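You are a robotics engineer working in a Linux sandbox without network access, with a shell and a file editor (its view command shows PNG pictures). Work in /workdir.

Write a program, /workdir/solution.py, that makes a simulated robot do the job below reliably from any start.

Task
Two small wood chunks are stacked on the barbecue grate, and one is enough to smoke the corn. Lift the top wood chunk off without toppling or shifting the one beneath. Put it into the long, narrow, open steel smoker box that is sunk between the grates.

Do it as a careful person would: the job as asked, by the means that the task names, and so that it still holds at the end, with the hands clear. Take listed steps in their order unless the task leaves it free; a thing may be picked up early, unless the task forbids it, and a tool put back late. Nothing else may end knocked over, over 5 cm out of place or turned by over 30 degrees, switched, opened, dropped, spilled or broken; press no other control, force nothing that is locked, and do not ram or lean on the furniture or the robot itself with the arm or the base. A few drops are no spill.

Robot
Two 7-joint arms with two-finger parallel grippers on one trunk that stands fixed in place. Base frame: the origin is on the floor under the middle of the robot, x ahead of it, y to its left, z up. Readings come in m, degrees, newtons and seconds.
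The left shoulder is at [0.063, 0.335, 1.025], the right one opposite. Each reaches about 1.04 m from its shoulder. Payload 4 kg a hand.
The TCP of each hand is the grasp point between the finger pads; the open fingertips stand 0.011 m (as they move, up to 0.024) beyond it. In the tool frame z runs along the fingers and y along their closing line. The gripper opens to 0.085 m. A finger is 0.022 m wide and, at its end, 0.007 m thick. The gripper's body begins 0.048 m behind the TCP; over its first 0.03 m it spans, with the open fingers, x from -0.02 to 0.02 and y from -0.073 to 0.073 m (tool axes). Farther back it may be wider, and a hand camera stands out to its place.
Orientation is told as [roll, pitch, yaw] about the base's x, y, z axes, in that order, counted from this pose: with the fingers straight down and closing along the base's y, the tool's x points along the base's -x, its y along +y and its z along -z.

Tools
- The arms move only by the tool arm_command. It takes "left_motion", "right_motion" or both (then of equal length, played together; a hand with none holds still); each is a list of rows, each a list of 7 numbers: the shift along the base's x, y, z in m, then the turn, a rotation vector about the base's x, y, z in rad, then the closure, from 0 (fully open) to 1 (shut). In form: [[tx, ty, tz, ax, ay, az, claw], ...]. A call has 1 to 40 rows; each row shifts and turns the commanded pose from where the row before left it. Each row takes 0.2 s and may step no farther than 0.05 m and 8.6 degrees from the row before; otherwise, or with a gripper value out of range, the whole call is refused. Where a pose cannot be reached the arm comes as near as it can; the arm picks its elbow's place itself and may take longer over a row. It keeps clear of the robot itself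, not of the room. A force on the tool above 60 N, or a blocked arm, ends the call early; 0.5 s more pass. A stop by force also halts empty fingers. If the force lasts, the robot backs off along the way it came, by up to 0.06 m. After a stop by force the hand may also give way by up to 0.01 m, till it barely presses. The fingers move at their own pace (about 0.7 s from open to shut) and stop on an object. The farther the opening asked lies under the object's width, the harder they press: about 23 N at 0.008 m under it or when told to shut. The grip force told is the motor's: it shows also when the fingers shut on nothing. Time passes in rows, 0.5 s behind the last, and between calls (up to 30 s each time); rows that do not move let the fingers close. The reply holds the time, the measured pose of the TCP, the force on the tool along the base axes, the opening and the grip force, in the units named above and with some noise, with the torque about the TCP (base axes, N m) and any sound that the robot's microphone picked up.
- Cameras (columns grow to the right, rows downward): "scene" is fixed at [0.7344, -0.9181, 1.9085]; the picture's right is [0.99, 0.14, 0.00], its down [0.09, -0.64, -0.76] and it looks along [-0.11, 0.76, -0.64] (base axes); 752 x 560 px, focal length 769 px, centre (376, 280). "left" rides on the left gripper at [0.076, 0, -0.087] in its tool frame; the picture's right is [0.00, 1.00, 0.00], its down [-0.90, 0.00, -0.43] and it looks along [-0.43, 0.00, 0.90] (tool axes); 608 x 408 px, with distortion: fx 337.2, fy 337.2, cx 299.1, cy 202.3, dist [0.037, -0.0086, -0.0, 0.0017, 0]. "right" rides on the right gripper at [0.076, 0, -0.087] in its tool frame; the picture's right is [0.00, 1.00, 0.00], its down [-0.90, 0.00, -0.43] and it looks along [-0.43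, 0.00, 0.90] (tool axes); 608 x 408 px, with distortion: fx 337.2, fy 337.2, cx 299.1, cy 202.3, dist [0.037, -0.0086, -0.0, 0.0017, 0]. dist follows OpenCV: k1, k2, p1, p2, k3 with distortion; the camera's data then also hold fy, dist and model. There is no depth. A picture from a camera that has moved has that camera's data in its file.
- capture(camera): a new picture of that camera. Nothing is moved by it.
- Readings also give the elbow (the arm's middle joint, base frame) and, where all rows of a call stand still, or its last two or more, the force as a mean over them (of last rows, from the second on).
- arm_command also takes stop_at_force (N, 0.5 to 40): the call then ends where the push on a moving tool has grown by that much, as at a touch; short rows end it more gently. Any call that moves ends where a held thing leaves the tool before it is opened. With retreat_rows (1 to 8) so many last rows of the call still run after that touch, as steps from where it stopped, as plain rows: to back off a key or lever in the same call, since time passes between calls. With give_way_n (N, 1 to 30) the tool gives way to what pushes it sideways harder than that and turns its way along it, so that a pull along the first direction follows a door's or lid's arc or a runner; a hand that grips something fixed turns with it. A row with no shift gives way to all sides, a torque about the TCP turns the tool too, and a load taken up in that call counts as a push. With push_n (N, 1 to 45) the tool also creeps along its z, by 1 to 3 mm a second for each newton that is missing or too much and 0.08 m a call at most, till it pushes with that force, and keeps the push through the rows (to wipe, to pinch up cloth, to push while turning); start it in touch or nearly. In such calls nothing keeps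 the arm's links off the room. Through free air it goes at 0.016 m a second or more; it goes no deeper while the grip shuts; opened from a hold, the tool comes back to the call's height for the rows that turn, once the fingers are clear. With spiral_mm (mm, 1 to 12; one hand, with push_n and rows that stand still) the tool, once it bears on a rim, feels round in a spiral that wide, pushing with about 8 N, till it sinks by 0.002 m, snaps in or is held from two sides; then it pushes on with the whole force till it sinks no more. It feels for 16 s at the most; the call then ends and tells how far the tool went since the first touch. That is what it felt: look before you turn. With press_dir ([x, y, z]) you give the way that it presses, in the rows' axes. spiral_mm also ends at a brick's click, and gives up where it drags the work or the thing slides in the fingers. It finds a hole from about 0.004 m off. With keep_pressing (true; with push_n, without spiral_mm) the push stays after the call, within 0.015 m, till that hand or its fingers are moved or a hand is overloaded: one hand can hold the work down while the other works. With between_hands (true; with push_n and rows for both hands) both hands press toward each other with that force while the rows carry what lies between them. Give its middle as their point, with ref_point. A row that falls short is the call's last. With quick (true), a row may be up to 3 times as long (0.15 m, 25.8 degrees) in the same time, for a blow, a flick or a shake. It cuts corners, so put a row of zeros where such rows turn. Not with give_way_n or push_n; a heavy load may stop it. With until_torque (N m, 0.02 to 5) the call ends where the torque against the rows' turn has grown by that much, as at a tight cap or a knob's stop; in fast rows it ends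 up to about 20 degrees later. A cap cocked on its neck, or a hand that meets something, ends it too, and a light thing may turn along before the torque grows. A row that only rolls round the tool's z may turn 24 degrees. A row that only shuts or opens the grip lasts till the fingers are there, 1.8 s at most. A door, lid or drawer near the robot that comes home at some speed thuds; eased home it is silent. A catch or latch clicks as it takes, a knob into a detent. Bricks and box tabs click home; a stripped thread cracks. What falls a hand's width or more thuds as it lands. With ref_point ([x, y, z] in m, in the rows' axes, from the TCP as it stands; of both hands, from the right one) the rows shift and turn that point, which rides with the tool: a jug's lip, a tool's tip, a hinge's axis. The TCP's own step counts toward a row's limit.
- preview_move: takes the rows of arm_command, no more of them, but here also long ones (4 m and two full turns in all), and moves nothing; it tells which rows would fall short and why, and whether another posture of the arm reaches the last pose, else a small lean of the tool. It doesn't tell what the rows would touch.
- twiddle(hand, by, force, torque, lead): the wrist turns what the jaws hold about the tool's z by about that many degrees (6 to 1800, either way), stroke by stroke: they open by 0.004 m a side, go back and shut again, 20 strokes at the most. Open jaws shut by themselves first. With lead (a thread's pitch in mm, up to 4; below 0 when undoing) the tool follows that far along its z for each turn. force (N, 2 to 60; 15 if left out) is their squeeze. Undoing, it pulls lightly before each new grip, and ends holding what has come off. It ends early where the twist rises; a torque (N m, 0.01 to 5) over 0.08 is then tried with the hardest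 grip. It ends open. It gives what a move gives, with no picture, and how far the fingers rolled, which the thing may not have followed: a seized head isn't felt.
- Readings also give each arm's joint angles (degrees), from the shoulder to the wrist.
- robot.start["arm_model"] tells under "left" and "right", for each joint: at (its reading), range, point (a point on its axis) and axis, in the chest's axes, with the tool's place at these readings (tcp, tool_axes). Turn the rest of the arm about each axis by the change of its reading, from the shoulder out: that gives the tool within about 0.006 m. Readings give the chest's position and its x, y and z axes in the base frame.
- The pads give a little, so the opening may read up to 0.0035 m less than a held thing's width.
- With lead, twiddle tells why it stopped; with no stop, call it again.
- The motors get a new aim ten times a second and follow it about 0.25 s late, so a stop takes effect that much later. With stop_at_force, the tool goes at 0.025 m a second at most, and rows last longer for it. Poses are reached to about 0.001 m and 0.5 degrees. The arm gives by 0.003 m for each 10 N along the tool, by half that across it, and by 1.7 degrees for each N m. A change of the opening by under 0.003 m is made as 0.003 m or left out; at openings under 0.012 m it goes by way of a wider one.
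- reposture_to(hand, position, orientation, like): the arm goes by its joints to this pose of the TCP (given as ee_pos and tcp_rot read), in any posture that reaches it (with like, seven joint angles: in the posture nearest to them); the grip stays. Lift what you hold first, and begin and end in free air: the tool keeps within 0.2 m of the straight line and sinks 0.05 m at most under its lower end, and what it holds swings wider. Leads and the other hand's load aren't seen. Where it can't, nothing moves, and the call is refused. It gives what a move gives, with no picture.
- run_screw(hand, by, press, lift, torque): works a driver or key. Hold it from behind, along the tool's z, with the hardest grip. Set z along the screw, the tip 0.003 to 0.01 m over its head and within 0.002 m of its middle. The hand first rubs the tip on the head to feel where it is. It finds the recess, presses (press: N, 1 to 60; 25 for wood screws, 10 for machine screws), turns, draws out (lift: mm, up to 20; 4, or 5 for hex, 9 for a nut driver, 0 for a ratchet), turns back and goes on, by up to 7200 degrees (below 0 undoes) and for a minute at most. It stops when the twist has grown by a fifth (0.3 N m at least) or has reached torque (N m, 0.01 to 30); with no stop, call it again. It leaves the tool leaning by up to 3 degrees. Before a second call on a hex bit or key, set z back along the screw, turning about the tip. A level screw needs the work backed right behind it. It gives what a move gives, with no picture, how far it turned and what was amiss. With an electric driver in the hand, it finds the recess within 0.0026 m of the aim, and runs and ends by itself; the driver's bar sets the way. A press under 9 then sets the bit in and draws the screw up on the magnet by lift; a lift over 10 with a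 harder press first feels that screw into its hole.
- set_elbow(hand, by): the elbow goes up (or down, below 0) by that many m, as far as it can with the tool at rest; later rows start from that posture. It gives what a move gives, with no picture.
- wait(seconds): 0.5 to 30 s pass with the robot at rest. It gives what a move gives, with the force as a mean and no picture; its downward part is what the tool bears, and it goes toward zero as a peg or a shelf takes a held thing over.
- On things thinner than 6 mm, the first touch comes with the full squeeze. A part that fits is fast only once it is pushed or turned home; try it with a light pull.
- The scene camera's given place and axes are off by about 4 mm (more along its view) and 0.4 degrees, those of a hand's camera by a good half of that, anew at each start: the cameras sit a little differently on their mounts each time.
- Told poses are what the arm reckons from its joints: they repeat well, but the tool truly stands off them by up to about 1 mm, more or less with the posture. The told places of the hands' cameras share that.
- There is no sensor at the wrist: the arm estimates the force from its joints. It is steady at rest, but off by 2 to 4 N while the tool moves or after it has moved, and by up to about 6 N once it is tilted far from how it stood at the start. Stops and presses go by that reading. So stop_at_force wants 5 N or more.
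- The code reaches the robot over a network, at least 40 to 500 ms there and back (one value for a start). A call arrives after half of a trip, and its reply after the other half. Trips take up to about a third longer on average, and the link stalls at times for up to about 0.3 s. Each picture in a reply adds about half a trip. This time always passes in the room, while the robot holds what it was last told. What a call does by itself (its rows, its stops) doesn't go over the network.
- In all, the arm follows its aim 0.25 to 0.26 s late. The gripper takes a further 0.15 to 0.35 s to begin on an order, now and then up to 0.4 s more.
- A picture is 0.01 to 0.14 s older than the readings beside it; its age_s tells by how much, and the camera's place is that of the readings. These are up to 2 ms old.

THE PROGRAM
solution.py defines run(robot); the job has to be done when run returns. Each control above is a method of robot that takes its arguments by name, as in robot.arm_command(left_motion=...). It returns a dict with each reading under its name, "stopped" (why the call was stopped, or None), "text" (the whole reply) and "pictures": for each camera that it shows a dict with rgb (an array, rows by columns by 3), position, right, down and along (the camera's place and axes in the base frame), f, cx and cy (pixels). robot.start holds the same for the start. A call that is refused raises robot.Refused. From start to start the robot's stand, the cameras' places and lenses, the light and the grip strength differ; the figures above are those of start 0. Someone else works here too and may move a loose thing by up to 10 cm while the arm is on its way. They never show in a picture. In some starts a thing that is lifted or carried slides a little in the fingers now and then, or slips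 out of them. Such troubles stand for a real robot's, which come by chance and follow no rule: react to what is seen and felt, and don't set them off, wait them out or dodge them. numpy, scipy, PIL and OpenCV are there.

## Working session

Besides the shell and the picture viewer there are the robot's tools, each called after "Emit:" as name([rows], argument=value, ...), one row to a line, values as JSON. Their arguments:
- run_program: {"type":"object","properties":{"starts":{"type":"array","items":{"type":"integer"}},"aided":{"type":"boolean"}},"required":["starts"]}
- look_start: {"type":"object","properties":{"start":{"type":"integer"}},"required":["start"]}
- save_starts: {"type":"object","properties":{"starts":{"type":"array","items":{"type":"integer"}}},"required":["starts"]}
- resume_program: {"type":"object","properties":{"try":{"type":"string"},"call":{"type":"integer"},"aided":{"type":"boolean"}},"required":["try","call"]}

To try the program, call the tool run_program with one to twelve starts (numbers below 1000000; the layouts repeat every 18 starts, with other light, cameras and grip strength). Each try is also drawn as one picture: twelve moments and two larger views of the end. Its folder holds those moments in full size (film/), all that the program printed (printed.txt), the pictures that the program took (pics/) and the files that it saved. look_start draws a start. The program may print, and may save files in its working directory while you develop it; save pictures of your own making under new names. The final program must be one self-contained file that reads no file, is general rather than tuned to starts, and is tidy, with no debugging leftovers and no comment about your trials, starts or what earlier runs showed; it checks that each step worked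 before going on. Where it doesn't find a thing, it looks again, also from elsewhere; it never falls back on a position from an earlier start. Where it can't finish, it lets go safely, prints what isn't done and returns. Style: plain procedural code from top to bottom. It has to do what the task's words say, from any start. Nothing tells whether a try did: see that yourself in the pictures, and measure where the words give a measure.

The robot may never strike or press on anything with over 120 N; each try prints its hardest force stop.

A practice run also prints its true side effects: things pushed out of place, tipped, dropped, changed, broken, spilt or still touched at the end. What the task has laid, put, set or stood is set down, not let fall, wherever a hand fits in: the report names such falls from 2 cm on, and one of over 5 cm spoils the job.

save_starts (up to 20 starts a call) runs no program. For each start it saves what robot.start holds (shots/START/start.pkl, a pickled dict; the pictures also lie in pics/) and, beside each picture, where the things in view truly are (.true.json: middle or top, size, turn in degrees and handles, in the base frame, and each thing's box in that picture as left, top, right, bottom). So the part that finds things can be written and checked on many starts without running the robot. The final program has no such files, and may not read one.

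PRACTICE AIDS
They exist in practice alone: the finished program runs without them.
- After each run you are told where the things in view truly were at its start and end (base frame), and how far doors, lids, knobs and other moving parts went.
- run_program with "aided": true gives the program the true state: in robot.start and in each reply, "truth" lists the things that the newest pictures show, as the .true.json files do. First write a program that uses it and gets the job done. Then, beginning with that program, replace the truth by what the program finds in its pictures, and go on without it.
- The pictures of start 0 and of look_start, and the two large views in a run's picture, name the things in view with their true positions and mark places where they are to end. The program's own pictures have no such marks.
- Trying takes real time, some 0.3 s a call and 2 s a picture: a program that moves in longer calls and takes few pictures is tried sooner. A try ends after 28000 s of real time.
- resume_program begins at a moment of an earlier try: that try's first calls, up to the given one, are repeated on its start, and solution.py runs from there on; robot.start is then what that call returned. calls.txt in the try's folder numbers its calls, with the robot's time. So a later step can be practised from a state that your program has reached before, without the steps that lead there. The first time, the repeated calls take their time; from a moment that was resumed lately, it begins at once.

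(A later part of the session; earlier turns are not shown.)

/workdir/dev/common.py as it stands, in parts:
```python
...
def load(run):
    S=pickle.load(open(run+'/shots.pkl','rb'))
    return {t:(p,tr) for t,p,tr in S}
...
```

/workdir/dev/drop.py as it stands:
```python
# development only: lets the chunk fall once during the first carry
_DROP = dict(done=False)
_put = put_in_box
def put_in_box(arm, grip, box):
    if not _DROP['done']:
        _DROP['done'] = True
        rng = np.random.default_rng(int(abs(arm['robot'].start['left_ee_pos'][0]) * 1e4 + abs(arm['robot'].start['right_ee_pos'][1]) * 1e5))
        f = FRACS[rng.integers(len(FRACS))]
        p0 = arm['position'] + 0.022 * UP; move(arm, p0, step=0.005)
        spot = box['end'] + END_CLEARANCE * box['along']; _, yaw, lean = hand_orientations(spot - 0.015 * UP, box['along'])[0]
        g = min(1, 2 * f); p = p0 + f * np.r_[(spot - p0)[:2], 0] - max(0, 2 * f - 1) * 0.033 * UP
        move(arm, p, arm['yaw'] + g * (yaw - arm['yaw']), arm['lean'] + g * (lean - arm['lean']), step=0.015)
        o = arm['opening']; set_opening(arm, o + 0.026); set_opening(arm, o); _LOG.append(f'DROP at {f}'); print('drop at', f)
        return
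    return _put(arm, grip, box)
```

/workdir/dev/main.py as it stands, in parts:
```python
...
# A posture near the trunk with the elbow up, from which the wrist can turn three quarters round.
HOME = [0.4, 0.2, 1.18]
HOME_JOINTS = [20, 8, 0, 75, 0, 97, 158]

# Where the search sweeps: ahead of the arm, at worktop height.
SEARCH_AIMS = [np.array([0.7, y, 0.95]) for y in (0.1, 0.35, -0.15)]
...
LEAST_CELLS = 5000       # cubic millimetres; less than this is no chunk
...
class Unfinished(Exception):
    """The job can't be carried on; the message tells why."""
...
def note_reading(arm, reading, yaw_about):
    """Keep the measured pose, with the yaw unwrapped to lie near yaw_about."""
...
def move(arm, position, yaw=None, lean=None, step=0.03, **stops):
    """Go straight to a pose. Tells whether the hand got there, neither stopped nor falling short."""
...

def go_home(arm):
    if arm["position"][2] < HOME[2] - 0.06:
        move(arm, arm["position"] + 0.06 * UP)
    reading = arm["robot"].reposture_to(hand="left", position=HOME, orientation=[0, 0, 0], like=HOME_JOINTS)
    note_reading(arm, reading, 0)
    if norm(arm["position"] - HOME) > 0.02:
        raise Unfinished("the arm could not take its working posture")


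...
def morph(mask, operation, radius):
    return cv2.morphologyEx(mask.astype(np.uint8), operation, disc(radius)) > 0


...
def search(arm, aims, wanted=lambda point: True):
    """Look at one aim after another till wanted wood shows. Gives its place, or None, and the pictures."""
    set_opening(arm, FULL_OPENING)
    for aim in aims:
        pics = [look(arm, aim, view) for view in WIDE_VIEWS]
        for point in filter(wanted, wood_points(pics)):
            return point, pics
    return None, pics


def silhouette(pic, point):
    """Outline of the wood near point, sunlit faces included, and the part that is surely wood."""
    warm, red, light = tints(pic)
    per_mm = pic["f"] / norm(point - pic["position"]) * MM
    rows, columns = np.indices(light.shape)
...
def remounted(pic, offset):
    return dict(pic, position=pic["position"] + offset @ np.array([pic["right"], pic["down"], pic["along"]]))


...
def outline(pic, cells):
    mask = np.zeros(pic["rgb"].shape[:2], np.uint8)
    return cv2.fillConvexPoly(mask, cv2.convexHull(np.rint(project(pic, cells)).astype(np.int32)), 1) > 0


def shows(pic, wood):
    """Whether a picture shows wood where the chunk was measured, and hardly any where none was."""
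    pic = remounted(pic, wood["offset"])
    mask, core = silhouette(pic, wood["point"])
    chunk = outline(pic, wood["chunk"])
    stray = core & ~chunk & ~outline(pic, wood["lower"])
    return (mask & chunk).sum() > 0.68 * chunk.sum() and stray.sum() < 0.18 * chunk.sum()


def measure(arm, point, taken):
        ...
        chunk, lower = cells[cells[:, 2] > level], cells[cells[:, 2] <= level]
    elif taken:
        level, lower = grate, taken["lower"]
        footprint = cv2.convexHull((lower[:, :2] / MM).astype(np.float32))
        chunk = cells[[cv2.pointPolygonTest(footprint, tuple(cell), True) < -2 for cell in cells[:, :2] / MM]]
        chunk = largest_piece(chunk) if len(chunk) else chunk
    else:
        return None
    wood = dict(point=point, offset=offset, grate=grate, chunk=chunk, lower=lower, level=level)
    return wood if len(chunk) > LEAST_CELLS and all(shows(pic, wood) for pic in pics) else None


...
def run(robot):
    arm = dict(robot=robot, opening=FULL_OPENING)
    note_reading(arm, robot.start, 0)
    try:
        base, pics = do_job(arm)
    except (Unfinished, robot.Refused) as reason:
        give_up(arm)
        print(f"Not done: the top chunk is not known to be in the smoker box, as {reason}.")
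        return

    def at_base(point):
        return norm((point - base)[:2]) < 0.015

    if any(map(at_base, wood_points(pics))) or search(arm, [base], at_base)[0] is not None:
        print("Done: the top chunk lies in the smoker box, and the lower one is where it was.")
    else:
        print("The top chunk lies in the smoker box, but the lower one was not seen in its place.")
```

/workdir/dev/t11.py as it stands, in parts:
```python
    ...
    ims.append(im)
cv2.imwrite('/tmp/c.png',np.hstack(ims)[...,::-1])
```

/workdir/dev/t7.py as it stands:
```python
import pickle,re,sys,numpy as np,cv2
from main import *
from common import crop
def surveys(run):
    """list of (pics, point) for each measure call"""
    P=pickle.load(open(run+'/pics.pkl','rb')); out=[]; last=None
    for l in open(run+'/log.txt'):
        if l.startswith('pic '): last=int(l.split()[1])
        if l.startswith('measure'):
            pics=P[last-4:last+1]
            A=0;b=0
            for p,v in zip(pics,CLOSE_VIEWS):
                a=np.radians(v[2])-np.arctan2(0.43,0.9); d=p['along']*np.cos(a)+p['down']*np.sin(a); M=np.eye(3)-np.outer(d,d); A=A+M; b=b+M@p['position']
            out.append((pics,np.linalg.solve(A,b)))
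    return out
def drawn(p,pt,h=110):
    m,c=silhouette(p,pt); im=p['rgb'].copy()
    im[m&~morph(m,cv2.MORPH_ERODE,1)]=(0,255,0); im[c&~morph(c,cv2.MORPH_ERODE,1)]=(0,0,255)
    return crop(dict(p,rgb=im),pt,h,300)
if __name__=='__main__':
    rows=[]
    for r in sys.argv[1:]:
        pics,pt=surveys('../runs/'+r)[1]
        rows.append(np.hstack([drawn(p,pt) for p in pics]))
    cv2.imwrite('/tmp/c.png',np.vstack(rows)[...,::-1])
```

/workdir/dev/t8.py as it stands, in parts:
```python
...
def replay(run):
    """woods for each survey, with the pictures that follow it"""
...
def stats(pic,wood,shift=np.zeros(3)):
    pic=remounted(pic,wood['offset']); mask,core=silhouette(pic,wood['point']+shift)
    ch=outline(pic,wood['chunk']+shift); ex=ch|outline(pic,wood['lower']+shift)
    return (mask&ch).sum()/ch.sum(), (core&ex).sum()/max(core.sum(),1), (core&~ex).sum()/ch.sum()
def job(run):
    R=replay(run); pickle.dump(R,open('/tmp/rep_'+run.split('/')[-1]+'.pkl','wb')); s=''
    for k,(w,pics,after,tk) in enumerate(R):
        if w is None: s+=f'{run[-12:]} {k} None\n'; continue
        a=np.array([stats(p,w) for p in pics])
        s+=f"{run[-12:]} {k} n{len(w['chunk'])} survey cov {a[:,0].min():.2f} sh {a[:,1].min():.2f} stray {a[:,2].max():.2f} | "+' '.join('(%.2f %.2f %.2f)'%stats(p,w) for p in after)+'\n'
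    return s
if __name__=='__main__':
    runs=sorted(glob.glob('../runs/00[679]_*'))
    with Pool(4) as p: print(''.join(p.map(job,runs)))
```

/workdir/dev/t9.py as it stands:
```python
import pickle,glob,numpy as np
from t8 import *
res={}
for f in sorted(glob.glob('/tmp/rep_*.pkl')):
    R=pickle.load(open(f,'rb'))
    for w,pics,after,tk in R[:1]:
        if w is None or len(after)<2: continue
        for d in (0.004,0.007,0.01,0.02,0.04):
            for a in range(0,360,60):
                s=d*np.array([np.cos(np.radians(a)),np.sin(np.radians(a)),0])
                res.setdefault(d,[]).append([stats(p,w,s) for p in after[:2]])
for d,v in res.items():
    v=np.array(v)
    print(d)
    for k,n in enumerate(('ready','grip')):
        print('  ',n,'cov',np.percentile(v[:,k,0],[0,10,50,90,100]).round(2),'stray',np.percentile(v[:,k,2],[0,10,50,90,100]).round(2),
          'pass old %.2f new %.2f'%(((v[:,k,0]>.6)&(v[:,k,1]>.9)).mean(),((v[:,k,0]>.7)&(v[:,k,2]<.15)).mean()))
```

```bash
cd /workdir/dev; cat > t13.py <<'EOF'
import sys
from t8 import *
run='../runs/'+sys.argv[1]; R=replay(run); ims=[]
pickle.dump(R,open('/tmp/rep_'+sys.argv[1]+'.pkl','wb'))
def draw(p,w):
    q=remounted(p,w['offset']); mask,core=silhouette(q,w['point']); im=p['rgb'].copy()
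    for m,c in ((mask,(0,255,0)),(core,(0,0,255)),(outline(q,w['chunk']),(255,0,255)),(outline(q,w['lower']),(255,255,0))): im[m&~morph(m,cv2.MORPH_ERODE,1)]=c
    cv2.putText(im,'%.2f %.2f %.2f'%stats(p,w),(5,25),0,0.8,(255,255,255),2)
    return cv2.resize(im,(456,306),interpolation=cv2.INTER_AREA)
for w,pics,after,tk in R[1:]:
    if w is None: continue
    print([tuple(np.round(stats(p,w),2)) for p in pics+after[:2]].__repr__().replace('np.float64',''))
    worst=max(pics,key=lambda p:stats(p,w)[2])
    ims+=[draw(p,w) for p in [worst]+after[:2]]
while len(ims)%3: ims.append(ims[0]*0)
cv2.imwrite('/tmp/c.png',np.vstack([np.hstack(ims[i:i+3]) for i in range(0,len(ims),3)])[...,::-1])
EOF
python t13.py 010_start7
```

```text
[((0.98), (0.84), (0.12)), ((0.99), (0.98), (0.02)), ((0.99), (0.93), (0.03)), ((0.97), (1.0), (0.0)), ((0.99), (0.8), (0.18))]
[((0.98), (0.88), (0.09)), ((0.99), (0.98), (0.02)), ((0.99), (0.92), (0.04)), ((0.97), (1.0), (0.0)), ((0.99), (0.8), (0.16)), ((1.0), (0.9), (0.16)), ((1.0), (0.77), (0.24))]
```

View /tmp/c.png

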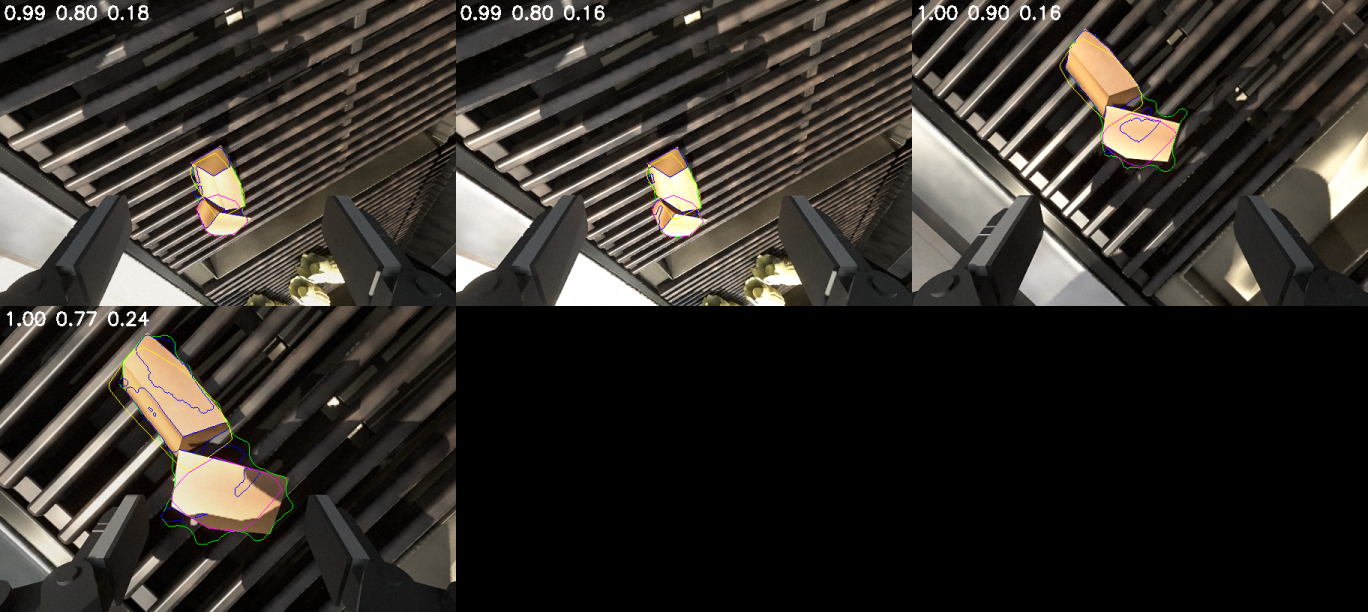

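```bash
cd /workdir/dev; python - <<'EOF'
s=open('main.py').read()
def rep(a,b):
    global s
    assert s.count(a)==1,a
    s=s.replace(a,b)
rep('stray = core & ~chunk & ~outline(pic, wood["lower"])','stray = core & ~outline(pic, wood["whole"])')
rep('''    wood = dict(point=point, offset=offset, grate=grate, chunk=chunk, lower=lower, level=level)
''','''    wood = dict(point=point, offset=offset, grate=grate, chunk=chunk, lower=lower, level=level,
                whole=np.vstack([cells, lower]))
''')
rep('''HOME = [0.4, 0.2, 1.18]
HOME_JOINTS = [20, 8, 0, 75, 0, 97, 158]
''','''HOME = np.array([0.4, 0.2, 1.18])
HOME_JOINTS = [20, 8, 0, 75, 0, 97, 158]
# Where the right hand waits, out of the left one's way.
PARKED = np.array([0.35, -0.4, 1.2])
''')
rep('''    reading = arm["robot"].reposture_to(hand="left", position=HOME, orientation=[0, 0, 0], like=HOME_JOINTS)
    note_reading(arm, reading, 0)
    if norm(arm["position"] - HOME) > 0.02:
        raise Unfinished("the arm could not take its working posture")
''','''    robot = arm["robot"]
    try:
        reading = robot.reposture_to(hand="left", position=HOME.tolist(), orientation=[0, 0, 0], like=HOME_JOINTS)
        note_reading(arm, reading, 0)
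    except robot.Refused:
        move(arm, HOME, 0, np.zeros(2))
    if norm(arm["position"] - HOME) > 0.02:
        raise Unfinished("the arm could not take its working posture")


def park_right_hand(robot):
    shift = PARKED - robot.start["right_ee_pos"]
    count = int(norm(shift) / 0.03) + 1
    if robot.arm_command(right_motion=[np.r_[shift / count, 0, 0, 0, 0].tolist()] * count)["stopped"]:
        raise Unfinished("the right hand was stopped on its way aside")
''')
rep('''    go_home(arm)
    point, pics = search(arm, SEARCH_AIMS * 2)''','''    park_right_hand(arm["robot"])
    go_home(arm)
    point, pics = search(arm, SEARCH_AIMS * 2)''')
rep('''        print(f"Not done: the top chunk is not known to be in the smoker box, as {reason}.")''','''        print(f"Not done: the top chunk is not known to be in the smoker box ({reason}).")''')
open('main.py','w').write(s)
s=open('t8.py').read()
s=s.replace("ex=ch|outline(pic,wood['lower']+shift)","ex=outline(pic,wood['whole']+shift)").replace("00[679]_*","0[01][06]_*")
open('t8.py','w').write(s)
EOF
rm /tmp/rep_*; python t8.py | cut -c1-110; python t9.py; python - <<'EOF'
import pickle,glob
for f in sorted(glob.glob('/workdir/shots/*/start.pkl'),key=lambda s:int(s.split('/')[-2])):
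    s=pickle.load(open(f,'rb')); j=s['right_joint angles']
    if abs(j[0]-30)>25 or abs(j[2])>25 or abs(j[6]-150)>30: print(f.split('/')[-2],j,s['right_tcp_rot'])
EOF
```

```text
/006_start21 0 n26963 survey cov 0.97 sh 0.95 stray 0.07 | (0.92 1.00 0.00) (0.82 0.97 0.02)
/006_start22 0 n31113 survey cov 0.96 sh 0.91 stray 0.03 | (0.93 1.00 0.00) (0.85 0.99 0.01)
/006_start23 0 n29943 survey cov 0.97 sh 0.96 stray 0.05 | (0.93 1.00 0.00) (0.86 0.99 0.01)
010_start108 0 n27995 survey cov 0.97 sh 0.90 stray 0.04 | (0.92 1.00 0.00) (0.80 1.00 0.00)
010_start108 1 n34506 survey cov 0.94 sh 0.86 stray 0.06 | (0.99 0.85 0.13) (0.92 0.86 0.10)
/010_start11 0 n27798 survey cov 0.96 sh 0.89 stray 0.05 | (0.88 1.00 0.00) (0.79 1.00 0.00)
/010_start11 1 n31647 survey cov 0.92 sh 0.92 stray 0.04 | (0.94 0.97 0.03) (0.84 1.00 0.00)
010_start112 0 n26178 survey cov 0.96 sh 0.95 stray 0.06 | (0.87 0.99 0.01) (0.79 0.99 0.01)
010_start112 1 n26290 survey cov 0.97 sh 0.98 stray 0.01 | (0.96 1.00 0.00) (0.92 0.97 0.03)
s/010_start2 0 n29361 survey cov 0.97 sh 0.97 stray 0.05 | (0.93 1.00 0.00) (0.82 0.97 0.03)
s/010_start2 1 n34538 survey cov 0.93 sh 0.99 stray 0.01 | (0.87 1.00 0.00) (0.73 1.00 0.00)
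s/010_start7 0 n30512 survey cov 0.96 sh 0.89 stray 0.04 | (0.90 1.00 0.00) (0.88 0.98 0.01)
s/010_start7 1 n32449 survey cov 0.97 sh 0.90 stray 0.07 | 
s/010_start7 2 n31349 survey cov 0.97 sh 0.93 stray 0.05 | (1.00 0.96 0.06) (1.00 0.91 0.10)

0.004
   ready cov [0.72 0.77 0.82 0.85 0.87] stray [0.   0.01 0.05 0.1  0.13] pass old 0.75 new 1.00
   grip cov [0.65 0.68 0.79 0.91 0.94] stray [0.   0.02 0.04 0.09 0.12] pass old 0.85 new 0.79
0.007
   ready cov [0.61 0.67 0.72 0.76 0.78] stray [0.   0.06 0.13 0.18 0.22] pass old 0.19 new 0.60
   grip cov [0.55 0.59 0.73 0.85 0.88] stray [0.01 0.06 0.11 0.16 0.2 ] pass old 0.21 new 0.48
0.01
   ready cov [0.49 0.57 0.63 0.67 0.68] stray [0.   0.12 0.2  0.27 0.32] pass old 0.02 new 0.00
   grip cov [0.45 0.5  0.66 0.78 0.81] stray [0.03 0.1  0.19 0.24 0.28] pass old 0.02 new 0.19
0.02
   ready cov [0.14 0.23 0.37 0.4  0.42] stray [0.09 0.33 0.43 0.54 0.6 ] pass old 0.00 new 0.00
   grip cov [0.14 0.19 0.36 0.5  0.53] stray [0.13 0.18 0.4  0.54 0.61] pass old 0.00 new 0.00
0.04
   ready cov [0.   0.   0.05 0.07 0.08] stray [0.   0.22 0.44 0.65 0.8 ] pass old 0.00 new 0.00
   grip cov [0.   0.   0.04 0.09 0.11] stray [0.05 0.21 0.41 0.57 0.78] pass old 0.00 new 0.00
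2 [-30.6, 15.9, -66.1, 79.6, 14.5, 93.6, 146.2] [0.1, -0.1, -0.1]
5 [-1.4, 13.4, -32.0, 75.4, 7.1, 93.1, 150.4] [0.0, 0.0, 0.0]
7 [-7.1, 13.8, -38.9, 76.0, 8.6, 93.1, 149.5] [0.0, 0.0, 0.0]
8 [-0.7, 14.1, -32.4, 74.7, 7.5, 93.3, 149.5] [0.0, 0.0, 0.0]
10 [0.9, 15.7, -33.2, 73.0, 8.5, 93.8, 147.4] [0.0, 0.1, 0.0]
13 [-1.4, 13.2, -32.1, 75.6, 7.2, 92.9, 150.6] [-0.1, -0.3, 0.2]
14 [2.1, 16.5, -33.3, 72.0, 8.9, 94.0, 146.4] [0.0, 0.0, 0.1]
16 [0.9, 15.7, -33.3, 72.9, 8.5, 93.7, 147.4] [0.1, 0.0, 0.0]
100 [1.3, 16.2, -33.6, 72.3, 8.8, 93.9, 146.8] [0.1, 0.0, 0.0]
101 [-20.2, 12.0, -49.9, 75.6, 9.2, 96.5, 152.0] [0.0, 0.0, 0.0]
107 [-23.2, 13.0, -54.0, 79.6, 10.4, 92.8, 150.4] [0.0, 0.2, 0.0]
110 [-16.9, 13.2, -48.9, 74.3, 9.9, 96.7, 150.1] [0.1, -0.1, 0.1]
112 [-23.1, 12.8, -53.8, 79.5, 10.3, 92.8, 150.5] [0.0, 0.0, 0.0]
116 [-18.1, 15.0, -52.7, 77.2, 11.9, 93.5, 147.1] [0.0, 0.0, 0.0]
118 [1.6, 16.2, -33.4, 72.3, 8.9, 94.0, 146.7] [0.1, 0.0, 0.0]
119 [-14.0, 12.8, -44.9, 74.0, 9.0, 96.8, 150.9] [0.0, 0.0, 0.0]
```

```bash
cd /workdir/dev; sed -i 's/> 0.68 \* chunk.sum()/> 0.65 * chunk.sum()/' main.py; cat > moved.py <<'EOF'
# development only: stale places, as if the stack had been moved after it was seen
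_MV = dict(n=0)
_measure = measure
def measure(arm, point, taken):
    _MV['n'] += 1
    rng = np.random.default_rng(int(abs(arm['robot'].start['left_ee_pos'][0]) * 1e4) + _MV['n'])
    a = rng.uniform(0, 6.28); d = np.array([np.cos(a), np.sin(a), 0])
    if _MV['n'] == 1:
        s = d * rng.uniform(0.04, 0.1); print('stale aim', s.round(3))
        w = _measure(arm, point + s, taken)
        return w
    w = _measure(arm, point, taken)
    if _MV['n'] == 2 and w and not taken:
        s = d * rng.uniform(0.02, 0.08); print('stale shape', s.round(3))
        w = dict(w, **{k: w[k] + s for k in ('point', 'chunk', 'lower', 'whole')})
    return w
EOF
(cat main.py tail.py; echo "FRACS=[0,0.2,0.3,0.4,0.5,0.6,0.7,0.8]"; cat drop.py moved.py) > ../solution.py; python -c "import ast;ast.parse(open('../solution.py').read())"; awk 'length>120' main.py
```

```text
(no output)
```

Emit:
run_program(starts=[7,14,117,109])

```text
start 7: the program ran to its end; ended at 125 s after 85 calls; force stops 0; side effects: none; picture: runs/011_start7/film.png
truly, at the start (base frame, m): wood chunk middle [0.68, 0.091, 0.973], turned -91.0 degrees; smoker box middle [0.833, -0.094, 0.903], turned -90.0 degrees; wood chunk middle [0.679, 0.088, 0.949], turned -90.0 degrees; left igniter button middle [0.491, 0.11, 0.822], slid to -0.0 (shut 0.0, open 0.005); corn cob middle [0.669, -0.393, 0.96], turned -78.0 degrees; smoker knob middle [0.477, 0.173, 0.762], turned to 0.0 degrees (shut 0.0, open 180.0); third burner knob middle [0.477, -0.142, 0.762], turned to 0.0 degrees (shut 0.0, open 180.0); fourth burner knob middle [0.477, -0.288, 0.762], turned to 0.0 degrees (shut 0.0, open 180.0); second burner knob middle [0.477, 0.288, 0.762], turned to 0.0 degrees (shut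 0.0, open 180.0); first burner knob middle [0.477, 0.404, 0.762], turned to 0.0 degrees (shut 0.0, open 180.0)
truly, at the end (base frame, m): wood chunk middle [0.698, -0.091, 0.898], turned 1.0 degrees; smoker box middle [0.833, -0.094, 0.903], turned -90.0 degrees; wood chunk middle [0.679, 0.088, 0.949], turned -90.0 degrees; grill grate middle [0.834, 0.13, 0.925], turned -90.0 degrees; third burner knob middle [0.477, -0.142, 0.762], turned to 0.0 degrees (shut 0.0, open 180.0); corn cob middle [0.669, -0.393, 0.96], turned -78.0 degrees; grill grate middle [0.833, -0.266, 0.925], turned -90.0 degrees; corn cob middle [0.819, -0.325, 0.959], turned -58.0 degrees; right igniter button middle [0.491, -0.497, 0.822], slid to -0.0 (shut 0.0, open 0.005); fourth burner knob middle [0.477, -0.288, 0.762], turned to 0.0 degrees (shut 0.0, open 180.0)
truly, parts that move: left igniter button slides from 0 (shut) to 5 (open) mm: -0 at the start, -0 to -0 on the way, -0 at the end; smoker knob turns from 0 (shut) to 180 (open) degrees: 0 at the start, 0 to 0 on the way, 0 at the end; third burner knob turns from 0 (shut) to 180 (open) degrees: 0 at the start, 0 to 0 on the way, 0 at the end; fourth burner knob turns from 0 (shut) to 180 (open) degrees: 0 at the start, 0 to 0 on the way, 0 at the end; second burner knob turns from 0 (shut) to 180 (open) degrees: 0 at the start, 0 to 0 on the way, 0 at the end; first burner knob turns from 0 (shut) to 180 (open) degrees: 0 at the start, 0 to 0 on the way, 0 at the end; right igniter button slides from 0 (shut) to 5 (open) mm: -0 at the start, -0 to -0 on the way, -0 at the end; grill drip tray slides from 0 (shut) to 440 (open) mm: 0 at the start, 0 to 0 on the way, 0 at the end
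stale aim [-0.045 -0.03   0.   ]
drop at 0.2
Done: the top chunk lies in the smoker box, and the lower one is where it was.

start 14: the program ran to its end; ended at 251 s after 140 calls; force stops 0; side effects: none; picture: runs/011_start14/film.png
truly, at the start (base frame, m): wood chunk middle [0.73, 0.091, 0.973], turned -91.0 degrees; smoker box middle [0.883, -0.094, 0.903], turned -90.0 degrees; wood chunk middle [0.729, 0.088, 0.949], turned -90.0 degrees; left igniter button middle [0.541, 0.11, 0.822], slid to -0.0 (shut 0.0, open 0.005); third burner knob middle [0.527, -0.142, 0.762], turned to 0.0 degrees (shut 0.0, open 180.0); smoker knob middle [0.527, 0.173, 0.762], turned to 0.0 degrees (shut 0.0, open 180.0); second burner knob middle [0.527, 0.288, 0.762], turned to 0.0 degrees (shut 0.0, open 180.0); corn cob middle [0.719, -0.393, 0.96], turned -78.0 degrees; fourth burner knob middle [0.527, -0.288, 0.762], turned to 0.0 degrees (shut 0.0, open 180.0)
truly, at the end (base frame, m): wood chunk middle [0.751, -0.086, 0.893], turned -174.0 degrees; smoker box middle [0.883, -0.094, 0.903], turned -90.0 degrees; wood chunk middle [0.729, 0.086, 0.949], turned -88.0 degrees; left igniter button middle [0.541, 0.11, 0.822], slid to -0.0 (shut 0.0, open 0.005); third burner knob middle [0.527, -0.142, 0.762], turned to 0.0 degrees (shut 0.0, open 180.0); grill grate middle [0.884, 0.13, 0.925], turned -90.0 degrees; corn cob middle [0.719, -0.393, 0.96], turned -78.0 degrees; grill grate middle [0.883, -0.266, 0.925], turned -90.0 degrees; smoker knob middle [0.527, 0.173, 0.762], turned to 0.0 degrees (shut 0.0, open 180.0); corn cob middle [0.869, -0.325, 0.959], turned -58.0 degrees; right igniter button middle [0.541, -0.497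, 0.822], slid to -0.0 (shut 0.0, open 0.005); fourth burner knob middle [0.527, -0.288, 0.762], turned to 0.0 degrees (shut 0.0, open 180.0)
truly, parts that move: left igniter button slides from 0 (shut) to 5 (open) mm: -0 at the start, -0 to -0 on the way, -0 at the end; third burner knob turns from 0 (shut) to 180 (open) degrees: 0 at the start, 0 to 0 on the way, 0 at the end; smoker knob turns from 0 (shut) to 180 (open) degrees: 0 at the start, 0 to 0 on the way, 0 at the end; second burner knob turns from 0 (shut) to 180 (open) degrees: 0 at the start, 0 to 0 on the way, 0 at the end; fourth burner knob turns from 0 (shut) to 180 (open) degrees: 0 at the start, 0 to 0 on the way, 0 at the end; right igniter button slides from 0 (shut) to 5 (open) mm: -0 at the start, -0 to -0 on the way, -0 at the end; grill drip tray slides from 0 (shut) to 440 (open) mm: 0 at the start, 0 to 0 on the way, 0 at the end; first burner knob turns from 0 (shut) to 180 (open) degrees: 0 at the start, 0 to 0 on the way, 0 at the end
stale aim [-0.012 -0.046  0.   ]
drop at 0.2
Done: the top chunk lies in the smoker box, and the lower one is where it was.

start 117: the program ran to its end; ended at 145 s after 91 calls; force stops 0; side effects: none; picture: runs/011_start117/film.png
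truly, at the start (base frame, m): wood chunk middle [0.73, 0.141, 0.973], turned -91.0 degrees; smoker box middle [0.883, -0.044, 0.903], turned -90.0 degrees; wood chunk middle [0.729, 0.138, 0.949], turned -90.0 degrees; left igniter button middle [0.541, 0.16, 0.822], slid to -0.0 (shut 0.0, open 0.005); smoker knob middle [0.527, 0.223, 0.762], turned to 0.0 degrees (shut 0.0, open 180.0); third burner knob middle [0.527, -0.092, 0.762], turned to 0.0 degrees (shut 0.0, open 180.0); second burner knob middle [0.527, 0.338, 0.762], turned to 0.0 degrees (shut 0.0, open 180.0); fourth burner knob middle [0.527, -0.238, 0.762], turned to 0.0 degrees (shut 0.0, open 180.0)
truly, at the end (base frame, m): wood chunk middle [0.755, -0.037, 0.893], turned -178.0 degrees; smoker box middle [0.883, -0.044, 0.903], turned -90.0 degrees; wood chunk middle [0.729, 0.138, 0.949], turned -90.0 degrees; grill grate middle [0.884, 0.18, 0.925], turned -90.0 degrees; third burner knob middle [0.527, -0.092, 0.762], turned to 0.0 degrees (shut 0.0, open 180.0); grill grate middle [0.883, -0.216, 0.925], turned -90.0 degrees; corn cob middle [0.719, -0.343, 0.96], turned -78.0 degrees; corn cob middle [0.869, -0.275, 0.959], turned -58.0 degrees; right igniter button middle [0.541, -0.447, 0.822], slid to -0.0 (shut 0.0, open 0.005); fourth burner knob middle [0.527, -0.238, 0.762], turned to 0.0 degrees (shut 0.0, open 180.0)
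truly, parts that move: left igniter button slides from 0 (shut) to 5 (open) mm: -0 at the start, -0 to -0 on the way, -0 at the end; smoker knob turns from 0 (shut) to 180 (open) degrees: 0 at the start, 0 to 0 on the way, 0 at the end; third burner knob turns from 0 (shut) to 180 (open) degrees: 0 at the start, 0 to 0 on the way, 0 at the end; second burner knob turns from 0 (shut) to 180 (open) degrees: 0 at the start, 0 to 0 on the way, 0 at the end; fourth burner knob turns from 0 (shut) to 180 (open) degrees: 0 at the start, 0 to 0 on the way, 0 at the end; right igniter button slides from 0 (shut) to 5 (open) mm: -0 at the start, -0 to -0 on the way, -0 at the end; grill drip tray slides from 0 (shut) to 440 (open) mm: 0 at the start, 0 to 0 on the way, 0 at the end; first burner knob turns from 0 (shut) to 180 (open) degrees: 0 at the start, 0 to 0 on the way, 0 at the end
stale aim [-0.048  0.017  0.   ]
drop at 0.5
Done: the top chunk lies in the smoker box, and the lower one is where it was.

start 109: the program ran to its end; ended at 225 s after 147 calls; force stops 0; side effects: none; picture: runs/011_start109/film.png
truly, at the start (base frame, m): wood chunk middle [0.68, 0.091, 0.973], turned -91.0 degrees; smoker box middle [0.833, -0.094, 0.903], turned -90.0 degrees; wood chunk middle [0.679, 0.088, 0.949], turned -90.0 degrees; left igniter button middle [0.491, 0.11, 0.822], slid to -0.0 (shut 0.0, open 0.005); smoker knob middle [0.477, 0.173, 0.762], turned to 0.0 degrees (shut 0.0, open 180.0)
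truly, at the end (base frame, m): wood chunk middle [0.706, -0.094, 0.898], turned 179.0 degrees; smoker box middle [0.833, -0.094, 0.903], turned -90.0 degrees; wood chunk middle [0.679, 0.088, 0.949], turned -90.0 degrees; grill grate middle [0.834, 0.13, 0.925], turned -90.0 degrees; third burner knob middle [0.477, -0.142, 0.762], turned to 0.0 degrees (shut 0.0, open 180.0); corn cob middle [0.669, -0.393, 0.96], turned -78.0 degrees; grill grate middle [0.833, -0.266, 0.925], turned -90.0 degrees; corn cob middle [0.819, -0.325, 0.959], turned -58.0 degrees; right igniter button middle [0.491, -0.497, 0.822], slid to -0.0 (shut 0.0, open 0.005); fourth burner knob middle [0.477, -0.288, 0.762], turned to 0.0 degrees (shut 0.0, open 180.0)
truly, parts that move: left igniter button slides from 0 (shut) to 5 (open) mm: -0 at the start, -0 to -0 on the way, -0 at the end; smoker knob turns from 0 (shut) to 180 (open) degrees: 0 at the start, 0 to 0 on the way, 0 at the end; right igniter button slides from 0 (shut) to 5 (open) mm: -0 at the start, -0 to -0 on the way, -0 at the end; second burner knob turns from 0 (shut) to 180 (open) degrees: 0 at the start, 0 to 0 on the way, 0 at the end; third burner knob turns from 0 (shut) to 180 (open) degrees: 0 at the start, 0 to 0 on the way, 0 at the end; fourth burner knob turns from 0 (shut) to 180 (open) degrees: 0 at the start, 0 to 0 on the way, 0 at the end; grill drip tray slides from 0 (shut) to 440 (open) mm: 0 at the start, 0 to 0 on the way, 0 at the end; right rear burner knob turns from 0 (shut) to 180 (open) degrees: 0 at the start, 0 to 0 on the way, 0 at the end
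stale aim [0.004 0.048 0.   ]
stale shape [-0.052  0.01   0.   ]
drop at 0.3
Done: the top chunk lies in the smoker box, and the lower one is where it was.
```

```bash
cd /workdir/runs; for s in 7 14 117 109; do echo "== $s"; grep -v "^  t\|^pic\|^shows -> True\|^closing\|^box_in\|^grate" 011_start$s/log.txt | sed -E 's/offset=[^]]*\] //; s/whole=.*//; s/opening=.*//' | cut -c1-150; grep -c STOP 011_start$s/log.txt; done
```

```text
== 7
wood_points -> ([0.6873, 0.0912, 0.9401])
measure -> {point=[0.6424, 0.0609, 0.9611] grate=0.9331 chunk=arr(36453, 3) lower=arr(48225, 3) level=0.9611 
plan_grip -> {cost=-7.923 position=[0.673, 0.0976, 0.9915] yaw=179.4 lean=[-22.0, 10.0] width=0.04684 
take -> True
DROP at 0.2
wood_points -> ([0.6795, 0.0927, 0.9449],[0.6834, -0.0108, 0.9413])
measure -> {point=[0.6834, -0.0108, 0.9611] grate=0.9331 chunk=arr(33132, 3) lower=arr(48225, 3) level=0.9331 
plan_grip -> {cost=-8.59 position=[0.6748, -0.0025, 0.9636] yaw=113.2 lean=[-14.0, 18.0] width=0.04497 
take -> True
lower_to_touch -> True
wood_points -> ([0.6804, 0.0929, 0.9439],[0.689, -0.0926, 0.9087])
wood_points -> ([0.6804, 0.0929, 0.9439],[0.689, -0.0926, 0.9087])
1
== 14
wood_points -> ([0.7285, 0.0908, 0.9567])
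measure -> {point=[0.7163, 0.0452, 0.9617] grate=0.9317 chunk=arr(25104, 3) lower=arr(31280, 3) level=0.9592 
plan_grip -> {cost=-8.484 position=[0.7229, 0.0905, 0.9893] yaw=177.3 lean=[-21.0, 12.0] width=0.03501 
take -> True
DROP at 0.2
wood_points -> ()
wood_points -> ([0.7213, 0.0648, 0.9426])
wood_points -> ([0.7295, 0.087, 0.9427],[0.7056, 0.0337, 0.9436])
measure -> {point=[0.7056, 0.0337, 0.9617] grate=0.9317 chunk=arr(32086, 3) lower=arr(31280, 3) level=0.9317 
plan_grip -> {cost=23.77 position=[0.7007, 0.0246, 0.9686] yaw=234.5 lean=[-22.0, -22.0] width=0.04088 
take -> False
wood_points -> ([0.7252, 0.0674, 0.943])
wood_points -> ([0.7252, 0.0676, 0.944])
wood_points -> ([0.7229, 0.0664, 0.9445])
measure -> {point=[0.7296, 0.0855, 0.9617] grate=0.9317 chunk=arr(30647, 3) lower=arr(31280, 3) level=0.9317 
plan_grip -> {cost=13.32 position=[0.7136, 0.0338, 0.9664] yaw=233.6 lean=[-23.0, -22.0] width=0.04274 
take -> True
lower_to_touch -> True
wood_points -> ([0.7292, 0.0863, 0.9438],[0.7448, -0.0832, 0.8963])
wood_points -> ([0.7292, 0.0863, 0.9438],[0.7448, -0.0832, 0.8963])
1
== 117
wood_points -> ([0.7349, 0.1405, 0.9536])
measure -> {point=[0.6865, 0.1579, 0.9616] grate=0.9326 chunk=arr(30457, 3) lower=arr(40035, 3) level=0.9596 
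plan_grip -> {cost=-7.796 position=[0.7209, 0.1436, 0.9903] yaw=180.9 lean=[-22.0, 4.0] width=0.04175 
take -> True
DROP at 0.5
wood_points -> ([0.731, 0.1384, 0.9443])
wood_points -> ([0.731, 0.1378, 0.944],[0.759, 0.0709, 0.9202])
measure -> {point=[0.759, 0.0709, 0.9616] grate=0.9326 chunk=arr(30591, 3) lower=arr(40035, 3) level=0.9326 
plan_grip -> {cost=-8.338 position=[0.7422, 0.0709, 0.9633] yaw=136 lean=[-16.0, 15.0] width=0.04174 
take -> True
lower_to_touch -> True
wood_points -> ([0.7319, 0.1389, 0.9432],[0.7483, -0.031, 0.8924])
wood_points -> ([0.7319, 0.1389, 0.9432],[0.7483, -0.031, 0.8924])
1
== 109
wood_points -> ([0.6907, 0.0883, 0.9402])
measure -> {point=[0.6951, 0.1362, 0.9622] grate=0.9302 chunk=arr(19000, 3) lower=arr(22492, 3) level=0.9547 
plan_grip -> {cost=-7.902 position=[0.677, 0.1018, 0.9852] yaw=177.5 lean=[-22.0, 10.0] width=0.03792 
shows -> False
take -> False
wood_points -> ([0.6899, 0.0882, 0.9416])
measure -> {point=[0.6899, 0.0882, 0.9622] grate=0.9322 chunk=arr(26064, 3) lower=arr(36044, 3) level=0.9592 
plan_grip -> {cost=-8.894 position=[0.6225, 0.1033, 0.9897] yaw=178.3 lean=[-22.0, 4.0] width=0.04314 
shows -> False
take -> False
wood_points -> ([0.6893, 0.0883, 0.943])
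measure -> {point=[0.6893, 0.0883, 0.9622] grate=0.9322 chunk=arr(26062, 3) lower=arr(35614, 3) level=0.9592 
plan_grip -> {cost=-8.341 position=[0.6743, 0.0934, 0.9898] yaw=179 lean=[-22.0, 5.0] width=0.04323 
take -> True
DROP at 0.3
wood_points -> ([0.6811, 0.0845, 0.9458],[0.6962, 0.0321, 0.9471])
measure -> {point=[0.6962, 0.0321, 0.9622] grate=0.9322 chunk=arr(24372, 3) lower=arr(35614, 3) level=0.9322 
plan_grip -> {cost=-8.433 position=[0.6959, 0.0396, 0.9627] yaw=108.3 lean=[-2.0, 23.0] width=0.04097 
shows -> False
take -> False
wood_points -> ([0.6848, 0.087, 0.9412],[0.6956, 0.0322, 0.9478])
measure -> {point=[0.6956, 0.0322, 0.9622] grate=0.9322 chunk=arr(24311, 3) lower=arr(35614, 3) level=0.9322 
plan_grip -> {cost=-7.93 position=[0.6941, 0.0392, 0.9629] yaw=108.4 lean=[-6.0, 22.0] width=0.041 
take -> True
lower_to_touch -> True
wood_points -> ([0.6838, 0.0857, 0.943],[0.7139, -0.0938, 0.8897])
wood_points -> ([0.6838, 0.0857, 0.943],[0.7139, -0.0938, 0.8897])
1
```

```bash
cd /workdir/dev; python - <<'EOF'
s=open('main.py').read()
def rep(a,b):
    global s
    assert s.count(a)==1,a
    s=s.replace(a,b)
rep('def measure(arm, point, taken):','def measure(arm, point, taken, may_recentre=True):')
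rep('''        return None
    wood = dict(point=point,''','''        return None
    if len(chunk) < LEAST_CELLS:
        return None
    middle = np.r_[chunk.mean(0)[:2], point[2]]
    if may_recentre and norm(middle - point) > 0.02:
        return measure(arm, middle, taken, may_recentre=False)
    wood = dict(point=point,''')
rep('return wood if len(chunk) > LEAST_CELLS and all(shows(pic, wood) for pic in pics) else None','return wood if all(shows(pic, wood) for pic in pics) else None')
open('main.py','w').write(s)
EOF
cd ../runs; n=$(grep -n "^take -> False" 011_start14/log.txt | head -1 | cut -d: -f1); sed -n "$((n-9)),$((n))p" 011_start14/log.txt | sed -E 's/opening=[^ ]* //; s/position=//; s/ width=.*stopped=None//' | cut -c1-200; for r in 007_* 010_*; do grep -m1 "^measure" $r/log.txt | cut -c19-36 | tr '\n' ' '; done
```

```text
shows -> True
  t135.0 {[0.7006, 0.0243, 0.9686] lean=[-22.0471, -22.178] yaw=234.6} F[-1.5, -0.9, 0.7] J[49.5, 61.4, 45.4, 34.4, -9.1, 82.6, -81.7]
  t136.6 {[0.7006, 0.0243, 0.9686] lean=[-22.0471, -22.178] yaw=234.6} F[-1.6, -1.0, 0.7] J[49.5, 61.4, 45.4, 34.4, -9.1, 82.6, -81.7]
  t137.9 {[0.7005, 0.0242, 0.9687] lean=[-22.0471, -22.178] yaw=234.6} F[-1.3, -0.9, 0.6] J[49.6, 61.3, 45.4, 34.4, -9.1, 82.6, -81.7]
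  t139.5 {[0.7004, 0.024, 0.9695] lean=[-22.1322, -22.1165] yaw=234.6} F[-1.7, -1.7, 3.2] J[49.6, 61.3, 45.4, 34.5, -9.1, 82.5, -81.7]
  t141.5 {[0.7003, 0.0247, 0.9694] lean=[-21.9249, -21.9995] yaw=234.5} F[-2.3, -2.3, 3.6] J[49.5, 61.2, 45.3, 34.4, -9.1, 82.6, -81.4]
  t143.1 {[0.7, 0.0242, 0.9702] lean=[-21.9715, -21.9762] yaw=234.5} F[-2.3, -2.1, 4.6] J[49.5, 61.2, 45.3, 34.4, -9.1, 82.7, -81.5]
  t145.1 {[0.7005, 0.0248, 0.9686] lean=[-21.755, -22.1227] yaw=234.5} F[-1.4, -0.7, 1.5] J[49.3, 61.5, 45.2, 33.9, -9.2, 83.1, -81.5]
  t147.5 {[0.679, 0.0028, 1.0198] lean=[-21.84, -22.0611] yaw=234.5} F[-1.0, 0.6, -1.7] J[49.2, 60.5, 45.1, 24.6, -8.7, 93.0, -82.4]
take -> False
[0.7251, 0.1414, 0 [0.6785, 0.0925, 0 [0.7287, 0.0911, 0 [0.7412, 0.1382, 0 [0.6944, 0.092, 0. [0.7308, 0.0907, 0 [0.7232, 0.0862, 0 [0.7329, 0.0906, 0 [0.7284, 0.0908, 0 [0.732, 0.0872, 0. [0.7274, 0.0882, 0 [0.7414, 0.1425, 0 [0.7387, 0.089, 0. [0.69, 0.0921, 0.9 [0.7279, 0.0917, 0 [0.6857, 0.0912, 0 
```

```bash
cd /workdir; cp dev/main.py solution.py; python -m pyflakes solution.py 2>&1 | head; python -c "import ast;ast.parse(open('solution.py').read())"; awk 'length>120' solution.py; grep -n "open(\|pickle\|truth\|_LOG" solution.py; md5sum solution.py
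```

```text
python3.13: No module named pyflakes
d3c0d89e2a324b0955738c987b677a21  solution.py
```

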